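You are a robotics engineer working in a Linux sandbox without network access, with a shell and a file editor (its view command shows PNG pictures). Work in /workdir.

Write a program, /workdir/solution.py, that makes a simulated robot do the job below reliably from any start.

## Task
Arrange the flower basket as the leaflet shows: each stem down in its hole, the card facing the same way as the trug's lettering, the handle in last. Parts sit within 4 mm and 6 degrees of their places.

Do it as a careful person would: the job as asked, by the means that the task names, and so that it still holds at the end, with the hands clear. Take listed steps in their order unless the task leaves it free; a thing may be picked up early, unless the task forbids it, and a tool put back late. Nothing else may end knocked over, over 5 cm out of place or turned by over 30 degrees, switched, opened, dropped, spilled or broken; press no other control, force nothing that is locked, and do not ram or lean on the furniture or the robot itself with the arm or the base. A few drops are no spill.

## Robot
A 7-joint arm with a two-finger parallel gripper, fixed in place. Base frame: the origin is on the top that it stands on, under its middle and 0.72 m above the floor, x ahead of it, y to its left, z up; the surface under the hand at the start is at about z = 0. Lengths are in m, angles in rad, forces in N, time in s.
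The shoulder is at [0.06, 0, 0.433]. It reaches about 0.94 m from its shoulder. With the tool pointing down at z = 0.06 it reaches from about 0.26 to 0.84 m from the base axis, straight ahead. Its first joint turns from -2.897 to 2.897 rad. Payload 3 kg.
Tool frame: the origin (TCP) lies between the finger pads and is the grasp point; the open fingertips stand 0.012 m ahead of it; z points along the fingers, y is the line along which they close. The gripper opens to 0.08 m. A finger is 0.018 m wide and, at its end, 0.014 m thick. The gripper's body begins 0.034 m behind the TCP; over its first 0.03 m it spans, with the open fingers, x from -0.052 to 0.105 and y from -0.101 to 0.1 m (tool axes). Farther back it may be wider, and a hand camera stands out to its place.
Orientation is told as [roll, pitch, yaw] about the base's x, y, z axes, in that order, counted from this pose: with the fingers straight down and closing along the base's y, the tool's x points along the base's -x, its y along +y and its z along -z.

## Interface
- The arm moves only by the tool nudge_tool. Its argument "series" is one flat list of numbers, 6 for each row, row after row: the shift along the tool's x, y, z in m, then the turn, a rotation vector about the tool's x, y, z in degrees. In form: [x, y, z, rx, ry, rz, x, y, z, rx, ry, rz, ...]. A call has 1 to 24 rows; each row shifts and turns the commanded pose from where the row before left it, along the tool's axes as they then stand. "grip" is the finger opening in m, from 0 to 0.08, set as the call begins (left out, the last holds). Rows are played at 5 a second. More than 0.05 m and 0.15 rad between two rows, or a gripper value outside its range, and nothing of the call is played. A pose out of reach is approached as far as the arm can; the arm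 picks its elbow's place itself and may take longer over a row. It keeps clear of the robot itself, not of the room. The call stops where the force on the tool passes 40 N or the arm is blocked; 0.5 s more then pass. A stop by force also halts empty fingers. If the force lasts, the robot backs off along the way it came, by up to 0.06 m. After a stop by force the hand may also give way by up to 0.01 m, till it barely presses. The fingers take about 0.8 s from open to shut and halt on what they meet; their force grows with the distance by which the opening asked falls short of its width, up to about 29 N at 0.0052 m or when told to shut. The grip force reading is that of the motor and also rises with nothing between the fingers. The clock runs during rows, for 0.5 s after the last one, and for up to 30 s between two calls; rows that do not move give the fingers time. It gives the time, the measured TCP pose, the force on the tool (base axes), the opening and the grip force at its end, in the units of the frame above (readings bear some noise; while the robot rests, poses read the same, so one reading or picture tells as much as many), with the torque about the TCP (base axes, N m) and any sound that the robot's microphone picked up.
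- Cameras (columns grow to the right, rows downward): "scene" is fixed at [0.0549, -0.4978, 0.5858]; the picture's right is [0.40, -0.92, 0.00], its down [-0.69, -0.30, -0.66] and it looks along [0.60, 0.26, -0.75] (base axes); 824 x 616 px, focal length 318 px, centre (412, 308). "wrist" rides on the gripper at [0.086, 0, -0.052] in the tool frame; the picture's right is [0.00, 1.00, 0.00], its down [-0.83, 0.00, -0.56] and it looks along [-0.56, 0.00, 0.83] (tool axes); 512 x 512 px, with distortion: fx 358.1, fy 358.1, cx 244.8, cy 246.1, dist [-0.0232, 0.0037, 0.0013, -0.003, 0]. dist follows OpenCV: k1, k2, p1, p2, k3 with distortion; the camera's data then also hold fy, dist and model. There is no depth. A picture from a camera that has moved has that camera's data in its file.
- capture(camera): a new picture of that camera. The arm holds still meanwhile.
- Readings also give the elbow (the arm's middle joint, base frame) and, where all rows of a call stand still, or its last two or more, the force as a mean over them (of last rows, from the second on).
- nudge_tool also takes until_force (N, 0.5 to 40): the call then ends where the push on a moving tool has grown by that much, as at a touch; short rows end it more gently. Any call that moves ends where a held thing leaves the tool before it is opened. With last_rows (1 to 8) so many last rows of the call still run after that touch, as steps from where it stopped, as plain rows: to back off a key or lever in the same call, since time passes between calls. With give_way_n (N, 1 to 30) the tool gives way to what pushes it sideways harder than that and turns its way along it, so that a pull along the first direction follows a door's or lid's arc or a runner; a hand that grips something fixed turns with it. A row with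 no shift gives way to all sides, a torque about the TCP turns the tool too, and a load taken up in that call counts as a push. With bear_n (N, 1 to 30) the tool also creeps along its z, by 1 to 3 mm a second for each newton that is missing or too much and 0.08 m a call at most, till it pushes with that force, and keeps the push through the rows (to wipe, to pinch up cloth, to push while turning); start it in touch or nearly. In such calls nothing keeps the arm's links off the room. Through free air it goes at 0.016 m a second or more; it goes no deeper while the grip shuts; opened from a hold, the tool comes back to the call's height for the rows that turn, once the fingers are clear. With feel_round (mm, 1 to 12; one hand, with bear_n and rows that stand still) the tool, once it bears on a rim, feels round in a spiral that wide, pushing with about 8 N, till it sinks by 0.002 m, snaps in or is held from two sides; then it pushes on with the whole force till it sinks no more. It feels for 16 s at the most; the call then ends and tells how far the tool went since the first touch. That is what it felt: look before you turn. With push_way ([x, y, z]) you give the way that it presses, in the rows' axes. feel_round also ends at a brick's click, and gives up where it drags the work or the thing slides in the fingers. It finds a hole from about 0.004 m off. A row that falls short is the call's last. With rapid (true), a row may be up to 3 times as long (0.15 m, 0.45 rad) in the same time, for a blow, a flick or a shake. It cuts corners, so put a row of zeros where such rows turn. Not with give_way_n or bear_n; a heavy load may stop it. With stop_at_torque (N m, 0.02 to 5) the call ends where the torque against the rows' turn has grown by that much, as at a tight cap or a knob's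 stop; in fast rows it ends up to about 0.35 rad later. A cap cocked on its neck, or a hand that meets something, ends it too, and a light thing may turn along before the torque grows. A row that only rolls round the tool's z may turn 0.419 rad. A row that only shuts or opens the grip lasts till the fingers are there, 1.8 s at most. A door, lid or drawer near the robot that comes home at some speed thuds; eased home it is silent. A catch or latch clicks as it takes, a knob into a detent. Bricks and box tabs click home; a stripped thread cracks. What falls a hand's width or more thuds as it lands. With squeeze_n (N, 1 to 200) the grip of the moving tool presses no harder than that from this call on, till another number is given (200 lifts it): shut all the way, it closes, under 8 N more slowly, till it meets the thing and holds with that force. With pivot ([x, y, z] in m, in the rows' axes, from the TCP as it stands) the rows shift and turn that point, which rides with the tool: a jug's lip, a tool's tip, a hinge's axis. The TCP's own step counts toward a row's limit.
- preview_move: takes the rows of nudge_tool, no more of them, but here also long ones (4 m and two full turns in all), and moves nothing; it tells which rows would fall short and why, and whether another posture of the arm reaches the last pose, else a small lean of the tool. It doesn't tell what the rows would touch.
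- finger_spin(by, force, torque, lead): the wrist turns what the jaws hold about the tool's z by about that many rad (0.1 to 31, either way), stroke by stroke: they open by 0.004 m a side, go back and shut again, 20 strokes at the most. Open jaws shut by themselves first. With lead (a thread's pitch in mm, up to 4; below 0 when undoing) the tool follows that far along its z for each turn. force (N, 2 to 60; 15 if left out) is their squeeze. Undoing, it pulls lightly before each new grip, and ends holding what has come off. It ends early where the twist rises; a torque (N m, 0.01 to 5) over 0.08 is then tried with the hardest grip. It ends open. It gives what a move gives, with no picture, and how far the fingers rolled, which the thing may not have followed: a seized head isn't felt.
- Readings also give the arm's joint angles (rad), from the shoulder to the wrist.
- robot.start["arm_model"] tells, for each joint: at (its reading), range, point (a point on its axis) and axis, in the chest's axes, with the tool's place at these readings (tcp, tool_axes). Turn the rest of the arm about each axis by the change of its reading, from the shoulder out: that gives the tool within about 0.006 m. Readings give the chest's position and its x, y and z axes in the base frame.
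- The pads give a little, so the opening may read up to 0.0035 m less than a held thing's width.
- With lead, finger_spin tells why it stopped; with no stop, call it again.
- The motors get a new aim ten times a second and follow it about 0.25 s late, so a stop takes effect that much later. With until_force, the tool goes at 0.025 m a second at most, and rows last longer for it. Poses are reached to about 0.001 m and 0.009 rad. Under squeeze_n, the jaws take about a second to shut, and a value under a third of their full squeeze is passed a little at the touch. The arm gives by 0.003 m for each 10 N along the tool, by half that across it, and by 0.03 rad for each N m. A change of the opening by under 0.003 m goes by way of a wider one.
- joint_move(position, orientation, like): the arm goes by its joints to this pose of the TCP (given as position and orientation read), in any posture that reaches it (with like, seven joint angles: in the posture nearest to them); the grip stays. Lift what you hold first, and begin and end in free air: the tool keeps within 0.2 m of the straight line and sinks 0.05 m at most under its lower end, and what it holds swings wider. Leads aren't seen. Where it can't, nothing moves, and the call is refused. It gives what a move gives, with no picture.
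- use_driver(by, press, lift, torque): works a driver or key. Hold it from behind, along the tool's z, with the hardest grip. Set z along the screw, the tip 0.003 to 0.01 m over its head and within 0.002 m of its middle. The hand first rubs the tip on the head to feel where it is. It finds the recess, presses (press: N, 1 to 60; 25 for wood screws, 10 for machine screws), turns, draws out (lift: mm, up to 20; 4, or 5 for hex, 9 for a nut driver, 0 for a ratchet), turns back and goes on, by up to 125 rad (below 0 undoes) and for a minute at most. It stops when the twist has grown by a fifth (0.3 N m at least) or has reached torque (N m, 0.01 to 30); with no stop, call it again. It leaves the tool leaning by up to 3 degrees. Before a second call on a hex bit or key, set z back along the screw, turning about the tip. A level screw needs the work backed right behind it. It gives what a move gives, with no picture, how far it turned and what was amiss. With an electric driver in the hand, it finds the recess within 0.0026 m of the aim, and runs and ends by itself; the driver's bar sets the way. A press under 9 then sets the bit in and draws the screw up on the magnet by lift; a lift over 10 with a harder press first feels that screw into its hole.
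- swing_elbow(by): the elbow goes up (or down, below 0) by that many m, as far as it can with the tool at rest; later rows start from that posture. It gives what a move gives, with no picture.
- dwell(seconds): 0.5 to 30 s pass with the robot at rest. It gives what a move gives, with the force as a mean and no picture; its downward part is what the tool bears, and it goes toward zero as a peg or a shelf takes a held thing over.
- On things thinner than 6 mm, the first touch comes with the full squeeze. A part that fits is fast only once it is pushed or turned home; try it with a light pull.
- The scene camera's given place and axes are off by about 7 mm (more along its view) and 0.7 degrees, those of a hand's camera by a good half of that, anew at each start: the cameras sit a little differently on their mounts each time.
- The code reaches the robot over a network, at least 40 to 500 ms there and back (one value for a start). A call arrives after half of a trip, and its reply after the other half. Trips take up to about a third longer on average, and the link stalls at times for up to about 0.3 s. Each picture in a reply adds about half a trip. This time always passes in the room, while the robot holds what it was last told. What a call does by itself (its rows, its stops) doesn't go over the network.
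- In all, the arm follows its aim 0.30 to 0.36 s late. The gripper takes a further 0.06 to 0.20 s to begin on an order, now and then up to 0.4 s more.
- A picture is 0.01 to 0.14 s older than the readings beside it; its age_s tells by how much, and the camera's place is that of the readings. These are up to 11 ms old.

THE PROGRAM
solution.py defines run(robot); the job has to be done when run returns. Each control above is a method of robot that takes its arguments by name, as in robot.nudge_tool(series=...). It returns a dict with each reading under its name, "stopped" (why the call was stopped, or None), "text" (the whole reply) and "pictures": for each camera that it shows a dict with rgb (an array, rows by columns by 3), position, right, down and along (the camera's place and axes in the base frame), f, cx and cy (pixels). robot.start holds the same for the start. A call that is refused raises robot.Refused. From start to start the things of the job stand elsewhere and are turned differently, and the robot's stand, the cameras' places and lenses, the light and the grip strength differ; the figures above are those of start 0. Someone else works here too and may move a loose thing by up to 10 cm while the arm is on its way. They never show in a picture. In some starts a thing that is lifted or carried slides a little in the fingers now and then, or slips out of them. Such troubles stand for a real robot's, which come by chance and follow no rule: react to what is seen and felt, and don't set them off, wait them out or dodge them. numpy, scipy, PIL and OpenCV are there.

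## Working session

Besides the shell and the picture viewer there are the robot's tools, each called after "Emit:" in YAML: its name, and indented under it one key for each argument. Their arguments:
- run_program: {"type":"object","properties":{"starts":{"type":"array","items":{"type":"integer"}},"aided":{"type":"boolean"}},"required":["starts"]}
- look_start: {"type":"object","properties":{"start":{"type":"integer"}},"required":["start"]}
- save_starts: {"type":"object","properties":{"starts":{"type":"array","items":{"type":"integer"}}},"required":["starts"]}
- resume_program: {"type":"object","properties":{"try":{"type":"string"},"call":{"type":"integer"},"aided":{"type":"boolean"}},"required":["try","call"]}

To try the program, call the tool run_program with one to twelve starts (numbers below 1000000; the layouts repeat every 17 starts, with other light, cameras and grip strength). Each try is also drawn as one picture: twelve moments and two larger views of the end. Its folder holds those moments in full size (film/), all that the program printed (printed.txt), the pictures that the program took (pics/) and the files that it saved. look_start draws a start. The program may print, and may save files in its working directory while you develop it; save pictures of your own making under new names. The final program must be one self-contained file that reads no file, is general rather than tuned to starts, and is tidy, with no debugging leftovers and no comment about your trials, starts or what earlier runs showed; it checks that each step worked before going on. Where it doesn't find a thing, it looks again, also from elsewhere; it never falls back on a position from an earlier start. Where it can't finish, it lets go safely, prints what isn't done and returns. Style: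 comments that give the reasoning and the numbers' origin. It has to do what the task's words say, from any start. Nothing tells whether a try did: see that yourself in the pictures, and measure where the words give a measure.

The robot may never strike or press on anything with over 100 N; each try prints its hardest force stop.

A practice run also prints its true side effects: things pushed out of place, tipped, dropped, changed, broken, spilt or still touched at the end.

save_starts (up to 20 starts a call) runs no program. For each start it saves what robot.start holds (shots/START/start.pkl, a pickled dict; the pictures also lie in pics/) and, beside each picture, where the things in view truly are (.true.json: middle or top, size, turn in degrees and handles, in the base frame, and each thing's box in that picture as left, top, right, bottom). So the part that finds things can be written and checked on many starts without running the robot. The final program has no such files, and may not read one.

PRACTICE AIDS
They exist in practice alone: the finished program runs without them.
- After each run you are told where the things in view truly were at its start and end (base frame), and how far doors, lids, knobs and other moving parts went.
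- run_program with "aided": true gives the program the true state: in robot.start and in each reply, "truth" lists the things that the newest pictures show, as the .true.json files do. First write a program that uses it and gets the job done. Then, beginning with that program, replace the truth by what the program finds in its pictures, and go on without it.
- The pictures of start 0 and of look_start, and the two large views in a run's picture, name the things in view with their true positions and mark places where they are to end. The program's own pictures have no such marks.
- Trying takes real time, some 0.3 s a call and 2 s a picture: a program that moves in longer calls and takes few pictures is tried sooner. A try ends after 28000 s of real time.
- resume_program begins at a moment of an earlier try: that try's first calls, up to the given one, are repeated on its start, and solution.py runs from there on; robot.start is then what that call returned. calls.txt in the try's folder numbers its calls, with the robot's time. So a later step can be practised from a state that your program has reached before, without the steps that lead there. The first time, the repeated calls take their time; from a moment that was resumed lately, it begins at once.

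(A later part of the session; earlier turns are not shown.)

```bash
cd /workdir && cat parts/20_clearance.py parts/30_arm.py
```

```text
# ---------------------------------------------------------------------------------------------
# Clearance. Things are boxes and balls; the hand is boxes along its own axes, the arm balls.
# ---------------------------------------------------------------------------------------------

NO_BALLS = np.zeros((0, 4))
Shape = namedtuple("Shape", "boxes balls", defaults=((), NO_BALLS))


def box(frame, low, high):
    """The box between two corners given in frame, as its middle's pose and its half sizes."""
    low, high = np.asarray(low, float), np.asarray(high, float)
    return frame @ pose((low + high) / 2), np.abs(high - low) / 2


def rod(start, end, radius):
    """A round bar as a row of balls (x, y, z, radius), a radius apart."""
    count = int(np.ceil(norm(np.subtract(end, start)) / radius)) + 1
    return np.column_stack([np.linspace(start, end, count), np.full(count, radius)])


def bounds(balls):
    """The middle and the radius of one ball round them all."""
    middle = balls[:, :3].mean(0)
    return middle, (norm(balls[:, :3] - middle) + balls[:, 3]).max()


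def carry_balls(frame, balls):
    return np.column_stack([carry(frame, balls[:, :3]), balls[:, 3]])


# The hand as (low corner, high corner, room to leave), in the tool's axes. The spans are the
# data sheet's, split into parts as the scene camera shows them. The arm tracks to 1 mm and
# 0.01 rad, so the room grows from 1.5 mm at the fingers to 10 mm at the wrist.
HAND_PARTS = (
    ((-0.023, -0.102, -0.060), (0.023, 0.102, -0.034), 0.004),   # body, finger side
    ((-0.032, -0.104, -0.125), (0.032, 0.104, -0.060), 0.006),   # body, flange side, cable
    ((-0.053, -0.020, -0.082), (-0.020, 0.020, -0.042), 0.004),  # box on its back
    ((0.074, -0.014, -0.082), (0.110, 0.014, -0.044), 0.004),    # camera
    ((0.020, -0.007, -0.100), (0.080, 0.007, -0.064), 0.004),    # camera's boom
    ((-0.046, -0.097, -0.150), (0.046, 0.046, -0.098), 0.008),   # last link with its buttons
    ((-0.046, -0.046, -0.260), (0.046, 0.046, -0.150), 0.010),   # wrist
)
# A finger as (half width, thickness, from z, to z): it thickens toward its root.
FINGER_PARTS = ((0.009, 0.0145, -0.009, 0.012), (0.010, 0.021, -0.020, -0.009),
                (0.0105, 0.027, -0.036, -0.020))
FINGER_ROOM = 0.0015
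ARM_ROOM = 0.015
# The robot's own stand, as the scene camera shows it: foot, plate, the base's back, mast, and
# the base's round column.
STAND = Shape([box(np.eye(4), (-0.140, -0.125, 0.00), (0.125, 0.140, 0.07)),
               box(np.eye(4), (-0.200, -0.140, 0.07), (0.153, 0.218, 0.10)),
               box(np.eye(4), (-0.100, -0.097, 0.10), (0.050, 0.097, 0.20)),
               box(np.eye(4), (-0.190, 0.130, 0.10), (-0.110, 0.210, 1.20))],
              np.linspace((0.06, 0, 0.11, 0.078), (0.06, 0, 0.45, 0.06), 12))


def slab(height):
    """All that is under a height."""
    return Shape([box(np.eye(4), (-3, -3, -1), (3, 3, height))])


def hand_boxes(opening, fingers=True, body=True):
    """Middles, half sizes and the room to leave, for the hand at a finger opening."""
    parts = list(HAND_PARTS) if body else []
    if fingers:
        parts += [((-half, side * opening / 2, low), (half, side * (opening / 2 + thick), high),
                   FINGER_ROOM) for side in (-1, 1) for half, thick, low, high in FINGER_PARTS]
    low, high, room = (np.array(column, float) for column in zip(*parts))
    return (low + high) / 2, np.abs(high - low) / 2, room


def outside(offsets, halves):
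    """Signed distance from boxes, of points told from their middles along their axes."""
    excess = np.abs(offsets) - halves
    return norm(np.maximum(excess, 0)) + np.minimum(excess.max(-1), 0)


def boxes_apart(frames, halves, middles, own_halves):
    """Widest gap over the 15 separating axes between boxes at frames (n) and each of some
    boxes (m) that lie along the axes: n x m, below 0 where they overlap."""
    rotation = frames[:, :3, :3]
    slant = np.abs(rotation)
    offset = frames[:, None, :3, 3] - middles
    gap = (np.abs(offset) - own_halves - (slant @ halves[..., None])[:, None, :, 0]).max(-1)
    gap = np.maximum(gap, (np.abs(offset @ rotation) - halves[:, None] - own_halves @ slant).max(-1))
    theirs = slant[:, :, [1, 2, 0]] * halves[:, None, [2, 0, 1]] \
        + slant[:, :, [2, 0, 1]] * halves[:, None, [1, 2, 0]]
    for i, j, k in ((0, 1, 2), (1, 2, 0), (2, 0, 1)):
        span = np.abs(offset[..., k, None] * rotation[:, None, j]
                      - offset[..., j, None] * rotation[:, None, k])
        ours = own_halves[:, j, None] * slant[:, None, k] + own_halves[:, k, None] * slant[:, None, j]
        length = np.sqrt(np.maximum(1 - rotation[:, None, i] ** 2, 0))
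        edge = (span - ours - theirs[:, None, i]) / np.maximum(length, 1e-3)
        gap = np.maximum(gap, np.where(length > 1e-3, edge, -np.inf).max(-1))
    return gap


class Obstacles:
    """A set of shapes that the hand, the arm and what they hold must keep off."""

    FAR = 0.06  # gaps wider than this are all alike

    def __init__(self, shapes):
        self.shapes = list(shapes)
        boxes = [each for shape in self.shapes for each in shape.boxes]
        self.frames = np.array([frame for frame, _ in boxes]).reshape(-1, 4, 4)
        self.halves = np.array([half for _, half in boxes]).reshape(-1, 3)
        self.back = inverse(self.frames)
        self.clusters = [(shape.balls, *bounds(shape.balls)) for shape in self.shapes if len(shape.balls)]

    def _from_boxes(self, points):
        """Distance of each point (n) from each box (m): n x m."""
        return outside(carry(self.back, points), self.halves[:, None]).T

    def point_gap(self, points):
        """Distance from each point to the nearest shape, up to FAR at least."""
        flat = points.reshape(-1, 3)
        gap = self._from_boxes(flat).min(1, initial=1.0)
        for balls, middle, size in self.clusters:
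            near = np.flatnonzero(norm(flat - middle) - size < np.minimum(gap, 2.5 * self.FAR))
            if len(near):
                apart = cdist(flat[near], balls[:, :3]) - balls[:, 3]
                gap[near] = np.minimum(gap[near], apart.min(1))
        return gap.reshape(points.shape[:-1])

    def hand_gap(self, tools, hand, far=FAR):
        """What is left, beyond the room it needs, between the hand and the shapes at each pose."""
        middles, halves, room = hand
        gap, back = np.full(len(tools), far), inverse(tools)
        # A ball of 0.19 m round the middle of the hand's body holds all of it.
        core, reach = carry(tools, (0.0, 0.0, -0.11)), 0.19 + far
        which, other = np.nonzero(self._from_boxes(core) < reach)
        apart = boxes_apart(back[which] @ self.frames[other], self.halves[other], middles, halves)
        np.minimum.at(gap, which, (apart - room).min(1))
        for balls, middle, size in self.clusters:
            if norm(core - middle).min(initial=9) > reach + size:
                continue
            rough = outside(carry(back, middle)[:, None] - middles, halves) - size - room
            which, part = np.nonzero(rough < gap[:, None])
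            local = carry(back[which], balls[:, :3]) - middles[part, None]
            apart = (outside(local, halves[part, None]) - balls[:, 3]).min(1) - room[part]
            np.minimum.at(gap, which, apart)
        return gap

    def load_gap(self, tools, load):
        """The same for balls that ride with the tool."""
        gap = np.full(len(tools), self.FAR)
        for balls in np.array_split(load, len(load) // 40 + 1) if len(load) else []:
            middle, size = bounds(balls)
            near = self.point_gap(carry(tools, middle)) < size + gap
            apart = self.point_gap(carry(tools[near], balls[:, :3])) - balls[:, 3]
            gap[near] = np.minimum(gap[near], apart.min(1))
        return gap

    def hides(self, eyes, points):
        """Whether the shapes hide each of some points from each eye: eyes x points."""
        ways, runs = unit(eyes[:, None] - points), np.geomspace(0.002, 0.22, 18)[:, None]
        return self.point_gap(points[:, None] + runs * ways[:, :, None]).min(-1) < 0

# ---------------------------------------------------------------------------------------------
# The arm: its kinematics, ways between poses, and the calls that move it.
# ---------------------------------------------------------------------------------------------

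OPEN = 0.08
SWING_ROOMS = (0.025, 0.012)  # to leave round a move by the joints: as a rule, and in a tight corner
Exit = namedtuple("Exit", "length joints tool")


class Chain:
    """Forward and inverse kinematics from the arm model that the robot gives."""

    SPARE = 0.06  # rad to keep from a joint's ends; the model is good to about 0.01 rad

    def __init__(self, start):
        model = start["arm_model"]
        chest = pose(start["chest position"], np.transpose(start["chest axes"]))
        self.rest = np.array(model["at"])
        self.low, self.high = np.transpose(model["range"])
        self.axes = unit(np.array(model["axis"]) @ chest[:3, :3].T)
        self.points = carry(chest, model["point"])
        self.tool = chest @ pose(model["tcp"], np.transpose(model["tool_axes"]))
        self.crosses = np.cross(np.eye(3), self.axes[:, None])
        # Balls round the links, each with the joint it rides on: upper arm, elbow, forearm,
        # wrist. The forearm's flat half and the wrist's cap lie on the right of the arm.
        shoulder, upper, elbow, wrist = self.points[1:5]
        left, along = self.axes[5], self.axes[4]
        self.links = [(2, rod((shoulder + upper) / 2, upper, 0.07)),
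                      (3, rod(elbow - 0.05 * self.axes[3], elbow + 0.05 * self.axes[3], 0.07)),
                      (4, rod(wrist - 0.33 * along, wrist - 0.2 * along, 0.065)),
                      (4, rod(wrist - 0.2 * along - 0.05 * left, wrist - 0.08 * left, 0.045)),
                      (5, rod(wrist - 0.07 * left, wrist, 0.058))]

    def motions(self, joints):
        """How each link has moved from the model's posture: n x 7 poses."""
        angle = (joints - self.rest)[..., None, None]
        rotation = np.eye(3) + np.sin(angle) * self.crosses \
            + (1 - np.cos(angle)) * (self.crosses @ self.crosses)
        result = pose(self.points - (rotation @ self.points[..., None])[..., 0], rotation)
        for joint in range(1, 7):
            result[:, joint] = result[:, joint - 1] @ result[:, joint]
        return result

    def forward(self, joints):
        return self.motions(joints)[:, 6] @ self.tool

    def link_balls(self, joints):
        moved = self.motions(joints)
        middles = np.concatenate([carry(moved[:, j], balls[:, :3]) for j, balls in self.links], 1)
        return middles, np.concatenate([balls[:, 3] for _, balls in self.links])

    def spare(self, joints):
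        return np.minimum(joints - self.low, self.high - joints).min(-1)

    def strain(self, joints):
        """A cost that is low for postures with the elbow up and all joints off their ends."""
        near = np.maximum(0.45 - np.minimum(joints - self.low, self.high - joints), 0)
        return 6 * (near ** 2).sum(-1) + 0.12 * joints[..., 2] ** 2 + 0.04 * joints[..., 4] ** 2 \
            + 2 * np.maximum(0.7 - joints[..., 3], 0)

    def solve(self, joints, tools, rounds, ease=0.0):
        """Damped least-squares steps toward the tool poses, and whether each got there. With
        ease the elbow also swings to less strain; without, it moves least, as the robot's does."""
        for _ in range(rounds):
            moved = self.motions(joints)
            now = moved[:, 6] @ self.tool
            axes = (moved[..., :3, :3] @ self.axes[..., None])[..., 0]
            points = (moved[..., :3, :3] @ self.points[..., None])[..., 0] + moved[..., :3, 3]
            # Turns count as the shift they cause 0.3 m away.
            columns = np.concatenate([np.cross(axes, now[:, None, :3, 3] - points), 0.3 * axes], -1)
            turn = turn_of(tools[:, :3, :3] @ np.swapaxes(now[:, :3, :3], 1, 2))
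            error = np.concatenate([tools[:, :3, 3] - now[:, :3, 3], 0.3 * turn], -1)
            push = np.maximum(0.45 - (joints - self.low), 0) - np.maximum(0.45 - (self.high - joints), 0)
            wish = ease * (3 * push - joints * (0, 0, 0.12, 0, 0.04, 0, 0))
            rows = np.swapaxes(columns, 1, 2)
            damping = (2e-5 + 0.05 * (error ** 2).sum(-1))[:, None, None] * np.eye(6)
            wanted = error[..., None] - rows @ wish[..., None]
            step = wish + (columns @ np.linalg.solve(rows @ columns + damping, wanted))[..., 0]
            step /= np.maximum(np.abs(step).max(-1, keepdims=True) / 0.5, 1)
            joints = np.clip(joints + step, self.low + self.SPARE, self.high - self.SPARE)
        length, angle = gap_between(self.forward(joints), tools)
        return joints, (length < 0.0015) & (angle < 0.01)

    def postures(self, tools, now):
        """Postures for each tool pose, from several first guesses: n x guesses x 7, and which hold."""
        shapes = np.array([(0, 0.2, 0, 2.2, 0, 0.8, 0), (0.6, 0.3, -0.7, 2.2, 1.2, 1.0, 0),
                           (-0.6, 0.3, 0.7, 2.2, -1.2, 1.0, 0), (0.9, 0.6, -1.2, 2.3, -1.3, 0.8, 0),
                           (-0.9, 0.6, 1.2, 2.3, 1.3, 0.8, 0)])
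        wrist = carry(tools, (0.0, 0.0, -0.2)) - self.points[0]
        guess = np.tile(shapes, (len(tools), 1, 1))
        guess[..., 0] += np.arctan2(wrist[:, 1], wrist[:, 0])[:, None]
        guess = np.concatenate([guess, np.tile(now, (len(tools), 1, 1))], 1).reshape(-1, 7)
        goals = np.repeat(tools, len(shapes) + 1, 0)
        # The last joint starts at the roll that fits best, taken within its range.
        left = np.swapaxes(self.forward(guess)[:, :3, :3], 1, 2) @ goals[:, :3, :3]
        roll = guess[:, 6] + np.arctan2(left[:, 1, 0] - left[:, 0, 1], left[:, 0, 0] + left[:, 1, 1])
        middle = (self.low[6] + self.high[6]) / 2
        guess[:, 6] = (roll - middle + np.pi) % (2 * np.pi) - np.pi + middle
        joints, _ = self.solve(np.clip(guess, self.low, self.high), goals, 22, ease=0.35)
        joints, good = self.solve(joints, goals, 5)
        return joints.reshape(len(tools), -1, 7), good.reshape(len(tools), -1)

    def track(self, joints, way):
        """The postures along a row of close poses, or None if the arm cannot follow it."""
        result, joints = [], joints[None]
        for tool in way:
            after, good = self.solve(joints, tool[None], 3)
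            if not good[0] or np.abs(after - joints).max() > 0.45:
                return None
            joints = after
            result.append(joints[0])
        return np.array(result)


class Arm:
    """The robot, with its last readings and the pose that it was last told."""

    def __init__(self, robot):
        self.robot, self.chain = robot, Chain(robot.start)
        self.load = NO_BALLS  # what the hand holds, in the tool's axes
        self.chance = np.random.default_rng(0)
< truncated lines 282-299 >
...e(np.concatenate([self.aim[None], part[:-1]])) @ part
            rows = np.column_stack([steps[:, :3, 3], np.degrees(turn_of(steps[:, :3, :3]))])
            self._read(self.robot.nudge_tool(series=rows.round(6).ravel().tolist(), **options))
            self.aim = part[-1]
            if self.stopped:
                break
        length, angle = gap_between(self.aim, self.tool)
        if self.stopped or length > 0.006 or angle > 0.04:
            self.aim = self.tool
            return False
        return True

    def line(self, *stops, step=0.035, **options):
        """Goes straight from stop to stop at step m a row (a row lasts 0.2 s)."""
        corners = [self.aim, *stops]
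        turn = min(0.13, 4 * step)
        return self._play(np.concatenate([straight(a, b, step, turn)
                                          for a, b in zip(corners, corners[1:])]), **options)

    def shift(self, offset, **options):
        return self.line(shifted(self.aim, offset), **options)

    def trim(self, goal, point):
        """Brings the tool to goal, as judged at a point that rides with it. Joint friction leaves
        about 0.7 mm after any move, and a full correction overshoots, so it makes 70 % at a time."""
        for _ in range(4):
            at = carry(self.tool, point)
            shift, turn = carry(goal, point) - at, turn_of(goal[:3, :3] @ self.tool[:3, :3].T)
            if norm(shift * (1, 1, 0.5)) < 0.0004 and norm(turn) < 0.004:
                break
            self.line(pose(at + 0.7 * shift, spin(0.7 * turn)) @ pose(-at) @ self.aim)

    def grip(self, opening, **options):
        """Sets the opening and waits for the fingers; returns the width that they then read."""
        self.opening = float(np.clip(opening, 0, OPEN))
        self._play(self.aim[None], rest=0, grip=self.opening, **options)
        return self.width

    def swing(self, joints, tool):
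        """Goes by the joints to a pose; tells whether it got there in the posture asked."""
        with warnings.catch_warnings(action="ignore"):  # at a pitch of 90 degrees any roll will do
            angles = Rotation.from_matrix(tool[:3, :3] @ TOOL_DOWN).as_euler("xyz")
        try:
            self._read(self.robot.joint_move(position=tool[:3, 3].tolist(),
                                             orientation=angles.tolist(), like=joints.tolist()))
        except self.robot.Refused:
            return False
        arrived = not self.stopped and gap_between(tool, self.tool)[0] < 0.006
        self.aim = tool if arrived else self.tool
        return arrived

    # -- Ways ----------------------------------------------------------------------------------

    def body_gap(self, joints, obstacles):
        """What is left between the arm's links and the obstacles, beyond the room they need."""
        middles, radii = self.chain.link_balls(joints)
        others = Obstacles(shape for shape in obstacles.shapes if shape is not STAND)
        gap = (others.point_gap(middles) - radii).min(1) - ARM_ROOM
        # Only the forearm and the wrist can swing down to the stand.
        far = len(self.chain.links[0][1]) + len(self.chain.links[1][1])
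        to_stand = (Obstacles([STAND]).point_gap(middles[:, far:]) - radii[far:]).min(1)
        return np.minimum(gap, to_stand)

    def _gaps(self, tools, joints, obstacles):
        hand = hand_boxes(max(self.opening, self.width))
        return np.minimum.reduce([obstacles.hand_gap(tools, hand), self.body_gap(joints, obstacles),
                                  obstacles.load_gap(tools, self.load)])

    def _straight_way(self, joints, start, end, obstacles, room):
        """The posture after a straight move that keeps room from the obstacles, else None.
        Near an end that is itself closer than that, the move only has to come no closer."""
        way = np.concatenate([start[None], straight(start, end, 0.015, 0.08)])
        from_start, to_end = (norm(way[:, :3, 3] - each[:3, 3]) for each in (start, end))

        def keeps_off(gaps):
            need = np.minimum(min(gaps[0], 0.001) + 0.06 * from_start, min(gaps[-1], 0.001) + 0.06 * to_end)
            return (gaps >= np.minimum(need - 0.001, room)).all()

        if not keeps_off(obstacles.hand_gap(way, hand_boxes(max(self.opening, self.width)))) \
                or not keeps_off(obstacles.load_gap(way, self.load)):
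            return None
        postures = self.chain.track(joints, way)
        return postures[-1] if postures is not None and keeps_off(self.body_gap(postures, obstacles)) else None

    def _swing_clear(self, start, end, obstacles, room):
        count = int(np.abs(end - start).max() / (2 * room)) + 2  # a link's end goes up to 0.9 m a rad
        postures = np.linspace(start, end, count)
        return all(self._gaps(self.chain.forward(part), part, obstacles).min() > room
                   for part in (postures[len(postures) // 9::len(postures) // 4 + 1], postures))

    def _legs(self, start, end):
        """A swing as legs. The robot refuses one that strays 0.2 m from the line or dips 0.05 m,
        so those are split."""
        tools = self.chain.forward(np.linspace(start, end, 21))
        places = tools[:, :3, 3]
        if norm(places - np.linspace(places[0], places[-1], 21)).max() < 0.13 \
                and places[:, 2].min() > min(places[0, 2], places[-1, 2]) - 0.03:
            return [(end, tools[-1])]
        return self._legs(start, (start + end) / 2) + self._legs((start + end) / 2, end)

    def holding(self, width, load):
        """The arm as it would be with another opening and load, to plan with."""
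        other = copy.copy(self)
        other.opening, other.width, other.load = width, width, load
        return other

    def exits(self, joints, tool, obstacles, room=SWING_ROOMS[0]):
        """Yields the Exits to free air that lie straight from a pose, nearest first. Up is tried
        first, then back, then aslant."""
        inward = unit((self.chain.points[0] - tool[:3, 3]) * (1, 1, 0))
        inward *= np.clip(4 * norm((tool[:3, 3] - self.chain.points[0])[:2]) - 1.8, -0.4, 0.6)
        ways = unit([UP, UP - 0.4 * tool[:3, 2], UP + inward, -tool[:3, 2], *cone(0.6, 1.1, count=8)])
        hand = hand_boxes(max(self.opening, self.width))
        for length in (0.0, 0.07, 0.14, 0.22, 0.32):
            ends = shifted(tool, length * ways[:None if length else 1])
            ends = ends[np.minimum(obstacles.hand_gap(ends, hand), obstacles.load_gap(ends, self.load)) > room + 0.002]
            for end in ends:
                after = self._straight_way(joints, tool, end, obstacles, 0.008)
                if after is not None and self._gaps(end[None], after[None], obstacles)[0] > room + 0.002:
                    yield Exit(length, after, end)
                    break

    def lowest(self, tool):
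        """The height of the lowest point of the hand and its load at a pose."""
        middles, halves, _ = hand_boxes(max(self.opening, self.width))
        return tool[2, 3] + min((middles @ tool[2, :3] - halves @ np.abs(tool[2, :3])).min(),
                                (self.load[:, :3] @ tool[2, :3] - self.load[:, 3]).min(initial=0))

    def withdraw(self, obstacles, height=0.0):
        """Goes straight out to free air, and on up, if it can, till the hand is well over a height."""
        _, joints, end = next(self.exits(self.joints, self.aim, obstacles), (0, self.joints, self.aim))
        stops, lack = [end], height + 0.04 - self.lowest(end)
        for rise in np.array([1, 0.6, 0.3] if lack > 0.005 and height else []) * lack:
            after = self._straight_way(joints, end, shifted(end, rise * UP), obstacles, 0.012)
            if after is not None and self.chain.strain(after) < self.chain.strain(joints) + 0.4 \
                    and self._gaps(shifted(end, rise * UP)[None], after[None], obstacles)[0] > 0.027:
                stops.append(shifted(end, rise * UP))
                break
        if gap_between(self.aim, stops[-1])[0] > 0.001:
            self.line(*stops, step=0.025)

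    def _branches(self, tree, other, obstacles, room):
        """New ways for a tree of ways, roomiest first. Each goes on from the nearest way's end
        toward one of the other tree's ends, or toward a posture with the hand high."""
        ends, theirs = (np.array([way[-1] for way in each]) for each in (tree, other))
        aims = np.concatenate([each[self.chance.integers(len(each), size=12)] for each in (ends, theirs)])
        aims[::2, 1:6] = -0.3, 0, 2.2, 0, 1.2
        aims += self.chance.normal(0, 0.4, aims.shape)
        aims = np.clip(aims, self.chain.low + 0.1, self.chain.high - 0.1)
        nearest = norm(aims[:, None] - ends).argmin(1)
        steps = aims - ends[nearest]
        steps *= 1.8 * room / np.abs(steps).max(1, keepdims=True)
        rays = ends[nearest, None] + np.arange(1, 11)[:, None] * steps[:, None]
        flat = rays.reshape(-1, 7)
        gaps = self._gaps(self.chain.forward(flat), flat, obstacles).reshape(len(rays), -1)
        gaps[self.chain.spare(rays) < 0.05] = -1
        last = np.cumprod(gaps > room, 1).sum(1) - 1
        return [tree[nearest[index]] + [rays[index, last[index]]]
                for index in np.argsort(-gaps[np.arange(len(rays)), last]) if last[index] > 1]

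    def _roam(self, firsts, lasts, obstacles, room):
        """Postures to swing through from one of firsts to one of lasts, or None. Random trees
        grow from both sides till they meet; then the way's corners are cut."""
        trees = [[[each] for each in side] for side in (firsts, lasts)]
        for side in (0, 1) * 15:
            tree, other = trees[side], trees[1 - side]
            new = self._branches(tree, other, obstacles, room)
            tree += new
            for way in new[:3]:
                meets = min(other, key=lambda each: norm(each[-1] - way[-1]))
                if self._swing_clear(way[-1], meets[-1], obstacles, room):
                    whole, kept = (way + meets[::-1])[::1 - 2 * side], [0]
                    while kept[-1] < len(whole) - 1:
                        kept += [next((later for later in range(len(whole) - 1, kept[-1] + 1, -1)
                                       if self._swing_clear(whole[kept[-1]], whole[later], obstacles, room)),
                                      kept[-1] + 1)]
                    return [whole[index] for index in kept]
        return None

    def route(self, joints, tool, obstacles, onward=()):
        """Legs to a pose, each (posture or None for a straight move, pose); None if there is no
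        way. A straight move is taken if the arm can also follow the onward poses after it."""
        length, angle = gap_between(self.aim, tool)
        if length < 0.35 and angle < 1.7:
            after = self._straight_way(self.joints, self.aim, tool, obstacles, 0.012)
            if after is not None and self.chain.strain(after) < self.chain.strain(joints) + 0.3 \
                    and self.follows(after, [tool, *onward], obstacles) is not None:
                return [(None, tool)]
        for room in SWING_ROOMS:
            sides = [list(self.exits(*each, obstacles, room)) for each in ((self.joints, self.aim), (joints, tool))]
            pairs = sorted(itertools.product(*sides), key=lambda pair: pair[0].length + pair[1].length)
            way = next(([out.joints, into.joints] for out, into in pairs
                        if self._swing_clear(out.joints, into.joints, obstacles, room)), None)
            if pairs and not way:
                way = self._roam(*([each.joints for each in side] for side in sides), obstacles, room)
            if way:
                out, into = next((out, into) for out, into in pairs if out.joints is way[0] and into.joints is way[-1])
                legs = [leg for a, b in zip(way, way[1:]) for leg in self._legs(a, b)]
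                return [(None, out.tool)] * (out.length > 0) + legs[:-1] + [(into.joints, into.tool)] \
                    + [(None, tool)] * (into.length > 0)
        return None

    def follows(self, joints, stops, obstacles):
        """The posture after going straight through some stops with the links clear, else None."""
        way = [stops[0][None]] + [straight(a, b, 0.02, 0.1) for a, b in zip(stops, stops[1:])]
        postures = self.chain.track(joints, np.concatenate(way))
        return postures[-1] if postures is not None and self.body_gap(postures, obstacles).min() > 0 else None

    def travel(self, legs, obstacles):
        """Goes along a route; tells whether it got to the end. Where the robot will not swing, as
        close to itself or to the table, the tool goes as much of that way in rows as it can."""
        for joints, tool in legs:
            if not (self.line(tool) if joints is None else self.swing(joints, tool)):
                if joints is not None and not self.stopped:
                    tools = self.chain.forward(np.linspace(self.joints, joints, 13))[1:]
                    count = next((count for count in (12, 8, 5, 3)
                                  if self.follows(self.joints, [self.aim, *tools[:count]], obstacles) is not None), 0)
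                    if count:
                        self.line(*tools[:count])
                return False
        return True

    def reachable(self, tools, obstacles, effort=0.1):
        """For each pose the best posture and its cost (infinite where there is none)."""
        joints, good = self.chain.postures(tools, self.joints)
        cost = self.chain.strain(joints) + effort * np.abs(joints - self.joints).max(-1)
        gap = np.full(good.shape, -1.0)
        gap[good] = self.body_gap(joints[good], obstacles)
        cost = np.where(gap > 0, cost + 20 * np.maximum(0.02 - gap, 0), np.inf)
        best = cost.argmin(1)
        return joints[np.arange(len(tools)), best], cost.min(1)

    def go_to_any(self, tools, costs, obstacles, height):
        """Goes to the cheapest of some poses that is clear, within reach and over a height, if
        there is one. It keeps over that height on the way too, unless it cannot rise to it."""
        wider = Obstacles(obstacles.shapes + [slab(height)])
        self.withdraw(obstacles, height)
        on_the_way = wider if self.lowest(self.aim) > height + 0.03 else obstacles
        gap = np.minimum(wider.hand_gap(tools, hand_boxes(max(self.opening, self.width))),
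                         wider.load_gap(tools, self.load))
        costs = np.where(gap > 0.015, costs + 10 * np.maximum(0.03 - gap, 0), np.inf)
        order = cheapest(costs)
        for first in range(0, min(len(order), 400), 80):
            batch = order[first:first + 80]
            joints, strain = self.reachable(tools[batch], wider)
            for best in cheapest(costs[batch] + strain)[:3]:
                legs = self.route(joints[best], tools[batch[best]], on_the_way)
                if legs is not None and self.travel(legs, on_the_way):
                    return True
        return False
```

```bash
cd /workdir && sed -n 112,145p parts/30_arm.py; cat parts/40_picture.py parts/50_table.py parts/60_look.py
```

```text
            result.append(joints[0])
        return np.array(result)


class Arm:
    """The robot, with its last readings and the pose that it was last told."""

    def __init__(self, robot):
        self.robot, self.chain = robot, Chain(robot.start)
        self.load = NO_BALLS  # what the hand holds, in the tool's axes
        self.chance = np.random.default_rng(0)
        self._read(robot.start)
        self.aim, self.opening = self.tool, self.width

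    def _read(self, reply):
        rotation = Rotation.from_euler("xyz", reply["orientation"]).as_matrix() @ TOOL_DOWN
        self.tool = pose(reply["position"], rotation)
        self.joints = np.array(reply["joint angles"])
        self.width, self.force = reply["grip_width"], np.array(reply["wrist_force"])
        self.stopped = reply["stopped"]

    # -- Calls ---------------------------------------------------------------------------------

    def _play(self, way, rest=1, **options):
        """Plays close poses as rows, then rests; tells whether the tool got there unhindered."""
        way = np.concatenate([way, np.repeat(way[-1:], rest, 0)])
        for first in range(0, len(way), 24):
            part = way[first:first + 24]
            steps = inverse(np.concatenate([self.aim[None], part[:-1]])) @ part
            rows = np.column_stack([steps[:, :3, 3], np.degrees(turn_of(steps[:, :3, :3]))])
            self._read(self.robot.nudge_tool(series=rows.round(6).ravel().tolist(), **options))
            self.aim = part[-1]
            if self.stopped:
                break


# ---------------------------------------------------------------------------------------------
# Pictures: where their pixels look, and what colour they are.
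# ---------------------------------------------------------------------------------------------

# Hue, how far it may be off, and the least and most saturation of each material, read from
# pictures with the colour cast taken out. The table and the walls stay under 0.1 of saturation.
COLOURS = {"blue": (205, 18, 0.16, 2), "green": (120, 66, 0.05, 2), "wood": (28, 13, 0.25, 0.78),
           "yellow": (44, 12, 0.62, 2), "purple": (272, 24, 0.20, 2), "pink": (334, 14, 0.20, 0.58),
           "red": (353, 11, 0.55, 2)}


def ramp(values, level, width):
    """Goes from 0 to 1 as values pass level, over width."""
    return np.clip((values - level) / width + 0.5, 0, 1)


class Camera:
    """What is learnt about one camera in this run: its colour cast and its mounting error."""

    def __init__(self):
        self.error, self.balance = np.eye(4), None

    def learn_colours(self, rgb):
        """Takes the darker greys of a picture for the table."""
        pixels = rgb[::4, ::4].reshape(-1, 3) + 1.0
        top = pixels.max(1)
        grey = pixels[(pixels.min(1) > 0.72 * top) & (top > 30)]
        grey = grey[grey[:, 1] < 1.5 * np.percentile(grey[:, 1], 15)]
        self.balance = np.median(grey[:, 1:2] / grey, 0)


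class Picture:
    """A picture with its lens's distortion taken out."""

    def __init__(self, data, camera):
        self.camera, self.focal, self.masks = camera, data["f"], {}
        self.lens = np.array([[data["f"], 0, data["cx"]], [0, data.get("fy", data["f"]), data["cy"]], [0, 0, 1]])
        axes = np.column_stack([data["right"], data["down"], data["along"]])
        self.given = pose(data["position"], Rotation.from_matrix(axes).as_matrix())
        rgb = np.ascontiguousarray(data["rgb"], np.uint8)
        source = cv2.initUndistortRectifyMap(self.lens, np.array(data.get("dist", np.zeros(5)), float),
                                             None, self.lens, rgb.shape[1::-1], cv2.CV_32FC1)
        self.rgb = cv2.remap(rgb, *source, cv2.INTER_CUBIC, borderMode=cv2.BORDER_REPLICATE)
        self.clear = np.full(rgb.shape[:2], 255, np.uint8)  # 0 where the fingers are
        if camera.balance is None:
            camera.learn_colours(self.rgb)

    @property
    def frame(self):
        return self.given @ self.camera.error

    @property
    def eye(self):
        return self.frame[:3, 3]

    def pixels(self, points):
        """Where points fall in the picture; outside it if they are behind the camera."""
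        frame = self.frame
        scaled = self.lens @ frame[:3, :3].T @ (np.reshape(points, (-1, 3)) - frame[:3, 3]).T
        pixels = np.where(scaled[2] > 0.005, scaled[:2] / np.maximum(scaled[2], 0.005), -1000)
        return np.clip(pixels, -3000, 3000).T.reshape(np.shape(points)[:-1] + (2,))

    def rays(self, pixels):
        scaled = np.column_stack([pixels, np.ones(len(pixels))])
        return unit(scaled @ np.linalg.inv(self.lens).T) @ self.frame[:3, :3].T

    def scale(self, points):
        """Pixels to a metre at these points."""
        return self.focal / np.maximum((points - self.eye) @ self.frame[:3, 2], 0.01)

    def blank(self, points):
        """Leaves out the part of the picture that a convex body covers, with 4 pixels to spare."""
        along = self.frame[:3, 2]
        ahead = points + np.maximum(0.01 - (points - self.eye) @ along, 0)[:, None] * along
        hull = cv2.convexHull(self.pixels(ahead).round().astype(np.int32))
        cv2.fillConvexPoly(self.clear, hull, 0)
        cv2.polylines(self.clear, [hull], True, 0, 8)

    def shows(self, pixels):
        return self.sample(self.clear, pixels) > 0.99

    @staticmethod
    def sample(image, pixels):
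        """An image's values between its pixels, with 255 as 1; 0 outside it."""
        count = pixels.size // 2
        rows = np.zeros((count // 4096 + 1, min(count + 1, 4096), 2), np.float32)  # remap's size limit
        rows.reshape(-1, 2)[:count] = pixels.reshape(-1, 2)
        values = cv2.remap(image, rows, None, cv2.INTER_LINEAR).reshape(-1, *image.shape[2:])
        return values[:count].reshape(pixels.shape[:-1] + image.shape[2:]) / np.float32(255)

    def balanced(self):
        """The picture without its colour cast, smoothed just enough to quiet the grain."""
        return cv2.GaussianBlur(self.rgb * self.camera.balance.astype(np.float32), (0, 0), 0.7) + 3

    def mask(self, colour):
        """How well each pixel fits a colour, from 0 to 255."""
        if not self.masks:
            rgb = self.balanced()
            hue, saturation, value = cv2.split(cv2.cvtColor(rgb, cv2.COLOR_RGB2HSV))
            fits = {name: ramp(-np.abs((hue - middle + 180) % 360 - 180), -off, 6)
                    * ramp(saturation, least, 0.1) * ramp(-saturation, -most, 0.1)
                    for name, (middle, off, least, most) in COLOURS.items()}
            # A thin stem blurs into its ground. Grey, wood and the trug's blue all have their
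            # green halfway between their red and blue, so any more than that is the stem's.
            fits["green"] *= ramp(1 - (rgb[..., 0] + rgb[..., 2]) / (2 * rgb[..., 1]), 0.11, 0.1)
            # The light varies more than twofold over the table, so paper and petals are told by
            # being greyish and brighter than what is round them, or by lying on wood. In the shade
            # the card takes on the board's colour, up to a saturation of 0.31; wood's is over 0.4.
            around = cv2.blur(cv2.erode(cv2.blur(value, (7, 7)), np.ones((15, 15))), (51, 51))
            bright = ramp(value / around + 0.5 * cv2.blur(fits["wood"], (41, 41)), 1.5, 0.3)
            for name, most in (("pale", 0.3), ("card", 0.355)):
                fits[name] = bright * ramp(-saturation, -most, 0.07) * (1 - fits["blue"]) * (1 - fits["green"])
            self.masks = {name: (255 * fit).astype(np.uint8) for name, fit in fits.items()}
        return self.masks[colour]

# ---------------------------------------------------------------------------------------------
# A first, rough map: where on the table there are things at all.
# ---------------------------------------------------------------------------------------------

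CELL = 0.01
_LINE = np.arange(-1.1, 1.1, CELL)
GROUND = np.stack([*np.meshgrid(_LINE, _LINE, indexing="ij"), np.zeros((len(_LINE),) * 2)], -1)


def disc(radius):
    return cv2.getStructuringElement(cv2.MORPH_ELLIPSE, (2 * radius + 1,) * 2)


def coloured_ground(picture):
    """The cells of GROUND under big coloured things that have dark, grey table round them.
    That leaves out the leaflet's prints and whatever lies on the wooden table next door."""
    places = GROUND + 0.02 * UP
    pixels, way = picture.pixels(places), picture.eye - places
    seen = picture.shows(pixels) & (norm(way[..., :2]) < 2.2 * way[..., 2]) & (norm(GROUND) < 1.0)
    _, saturation, value = cv2.split(cv2.cvtColor(255 * picture.sample(picture.balanced(), pixels), cv2.COLOR_RGB2HSV))
    coloured = seen & (saturation > 0.27) & (value > 20)
    labels, count = ndimage.label(cv2.morphologyEx(coloured.astype(np.uint8), cv2.MORPH_OPEN, disc(2)))
    found = np.zeros_like(seen)
    for index in range(1, count + 1):
        blob = (labels == index).astype(np.uint8)
        rim = seen & (cv2.dilate(blob, disc(4)) > cv2.dilate(blob, disc(1)))
        dark = (saturation[rim] < 0.27) & (value[rim] < 1.1 * np.percentile(value[blob > 0], 80))
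        if 0.007 < blob.sum() * CELL ** 2 < 0.25 and dark.sum() > 0.58 * rim.sum():
            found |= blob > 0
    return found


def fence(corners):
    """Walls round the convex hull of places known to be inside the room."""
    hull = cv2.convexHull(np.asarray(corners, np.float32)[:, :2].copy())
    hull = cv2.approxPolyDP(hull, 0.015, True)[:, 0].astype(float)
    walls = []
    for a, b in zip(hull, np.roll(hull, -1, 0)):
        out = unit((b[1] - a[1], a[0] - b[0]))
        out *= np.sign(out @ (a - hull.mean(0)))
        walls.append(box(flat_pose(*a, np.arctan2(out[1], out[0])), (0, -3, -1), (1, 3, 2)))
    return Shape(walls)



# ---------------------------------------------------------------------------------------------
# Looking: bringing the hand's camera to where it sees a place.
# ---------------------------------------------------------------------------------------------


class Eyes:
    """Takes pictures, and keeps those of the hand's camera."""

    def __init__(self, robot, arm):
        self.robot, self.arm, self.pictures = robot, arm, []
        self.wrist, self.scene = Camera(), Camera()
        self.held = []  # the convex parts of what the hand holds, in the tool's axes
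        self.first = Picture(robot.start["pictures"]["wrist"], Camera())
        self.mount = inverse(arm.tool) @ self.first.given

    def in_view(self, tool, points):
        """The share of some points that the hand's camera would have in view at a pose."""
        moved = carry(self.first.given @ inverse(tool @ self.mount), points)
        return self.first.shows(self.first.pixels(moved)).mean()

    def overview(self):
        return Picture(self.robot.capture(camera="scene")["pictures"]["scene"], self.scene)

    def shoot(self):
        return Picture(self.robot.capture(camera="wrist")["pictures"]["wrist"], self.wrist)

    def keep(self, picture):
        """Keeps the picture just taken as one of the table: the fingers and what they hold are left out."""
        fingers = [corners(middle - half, middle + half) for middle, half, _ in zip(*hand_boxes(self.arm.width, body=False))]
        for points in fingers + self.held:
            picture.blank(carry(self.arm.tool, points))
        self.pictures.append(picture)
        return picture

    def snap(self):
        return self.keep(self.shoot())

    def look(self, target, directions, costs, distances, obstacles, height):
        """A picture of target from one of the directions, each with its cost, and from one of the
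        distances, the first being best; None if the arm gets to none of them."""
        eyes = target + np.multiply.outer(distances, directions).reshape(-1, 3)
        cost = np.add.outer(0.25 * np.arange(len(distances)), costs).ravel()
        along = unit(target - eyes)
        right = unit(np.cross(along, (0.6, 0.8, 0.01)))
        axes = np.stack([right, np.cross(along, right), along], -1)
        rolls = spin(np.arange(12)[:, None] * np.pi / 6 * UP)
        tools = (pose(eyes[:, None], axes[:, None] @ rolls) @ inverse(self.mount)).reshape(-1, 4, 4)
        # Poses with the fingers pointing down are the easiest on the arm's wrist.
        cost = np.repeat(cost, len(rolls)) + 0.5 * (1 + tools[:, 2, 2]) \
            + 0.05 * gap_between(self.arm.aim, tools)[1]
        return self.snap() if self.arm.go_to_any(tools, cost, obstacles, height) else None
```

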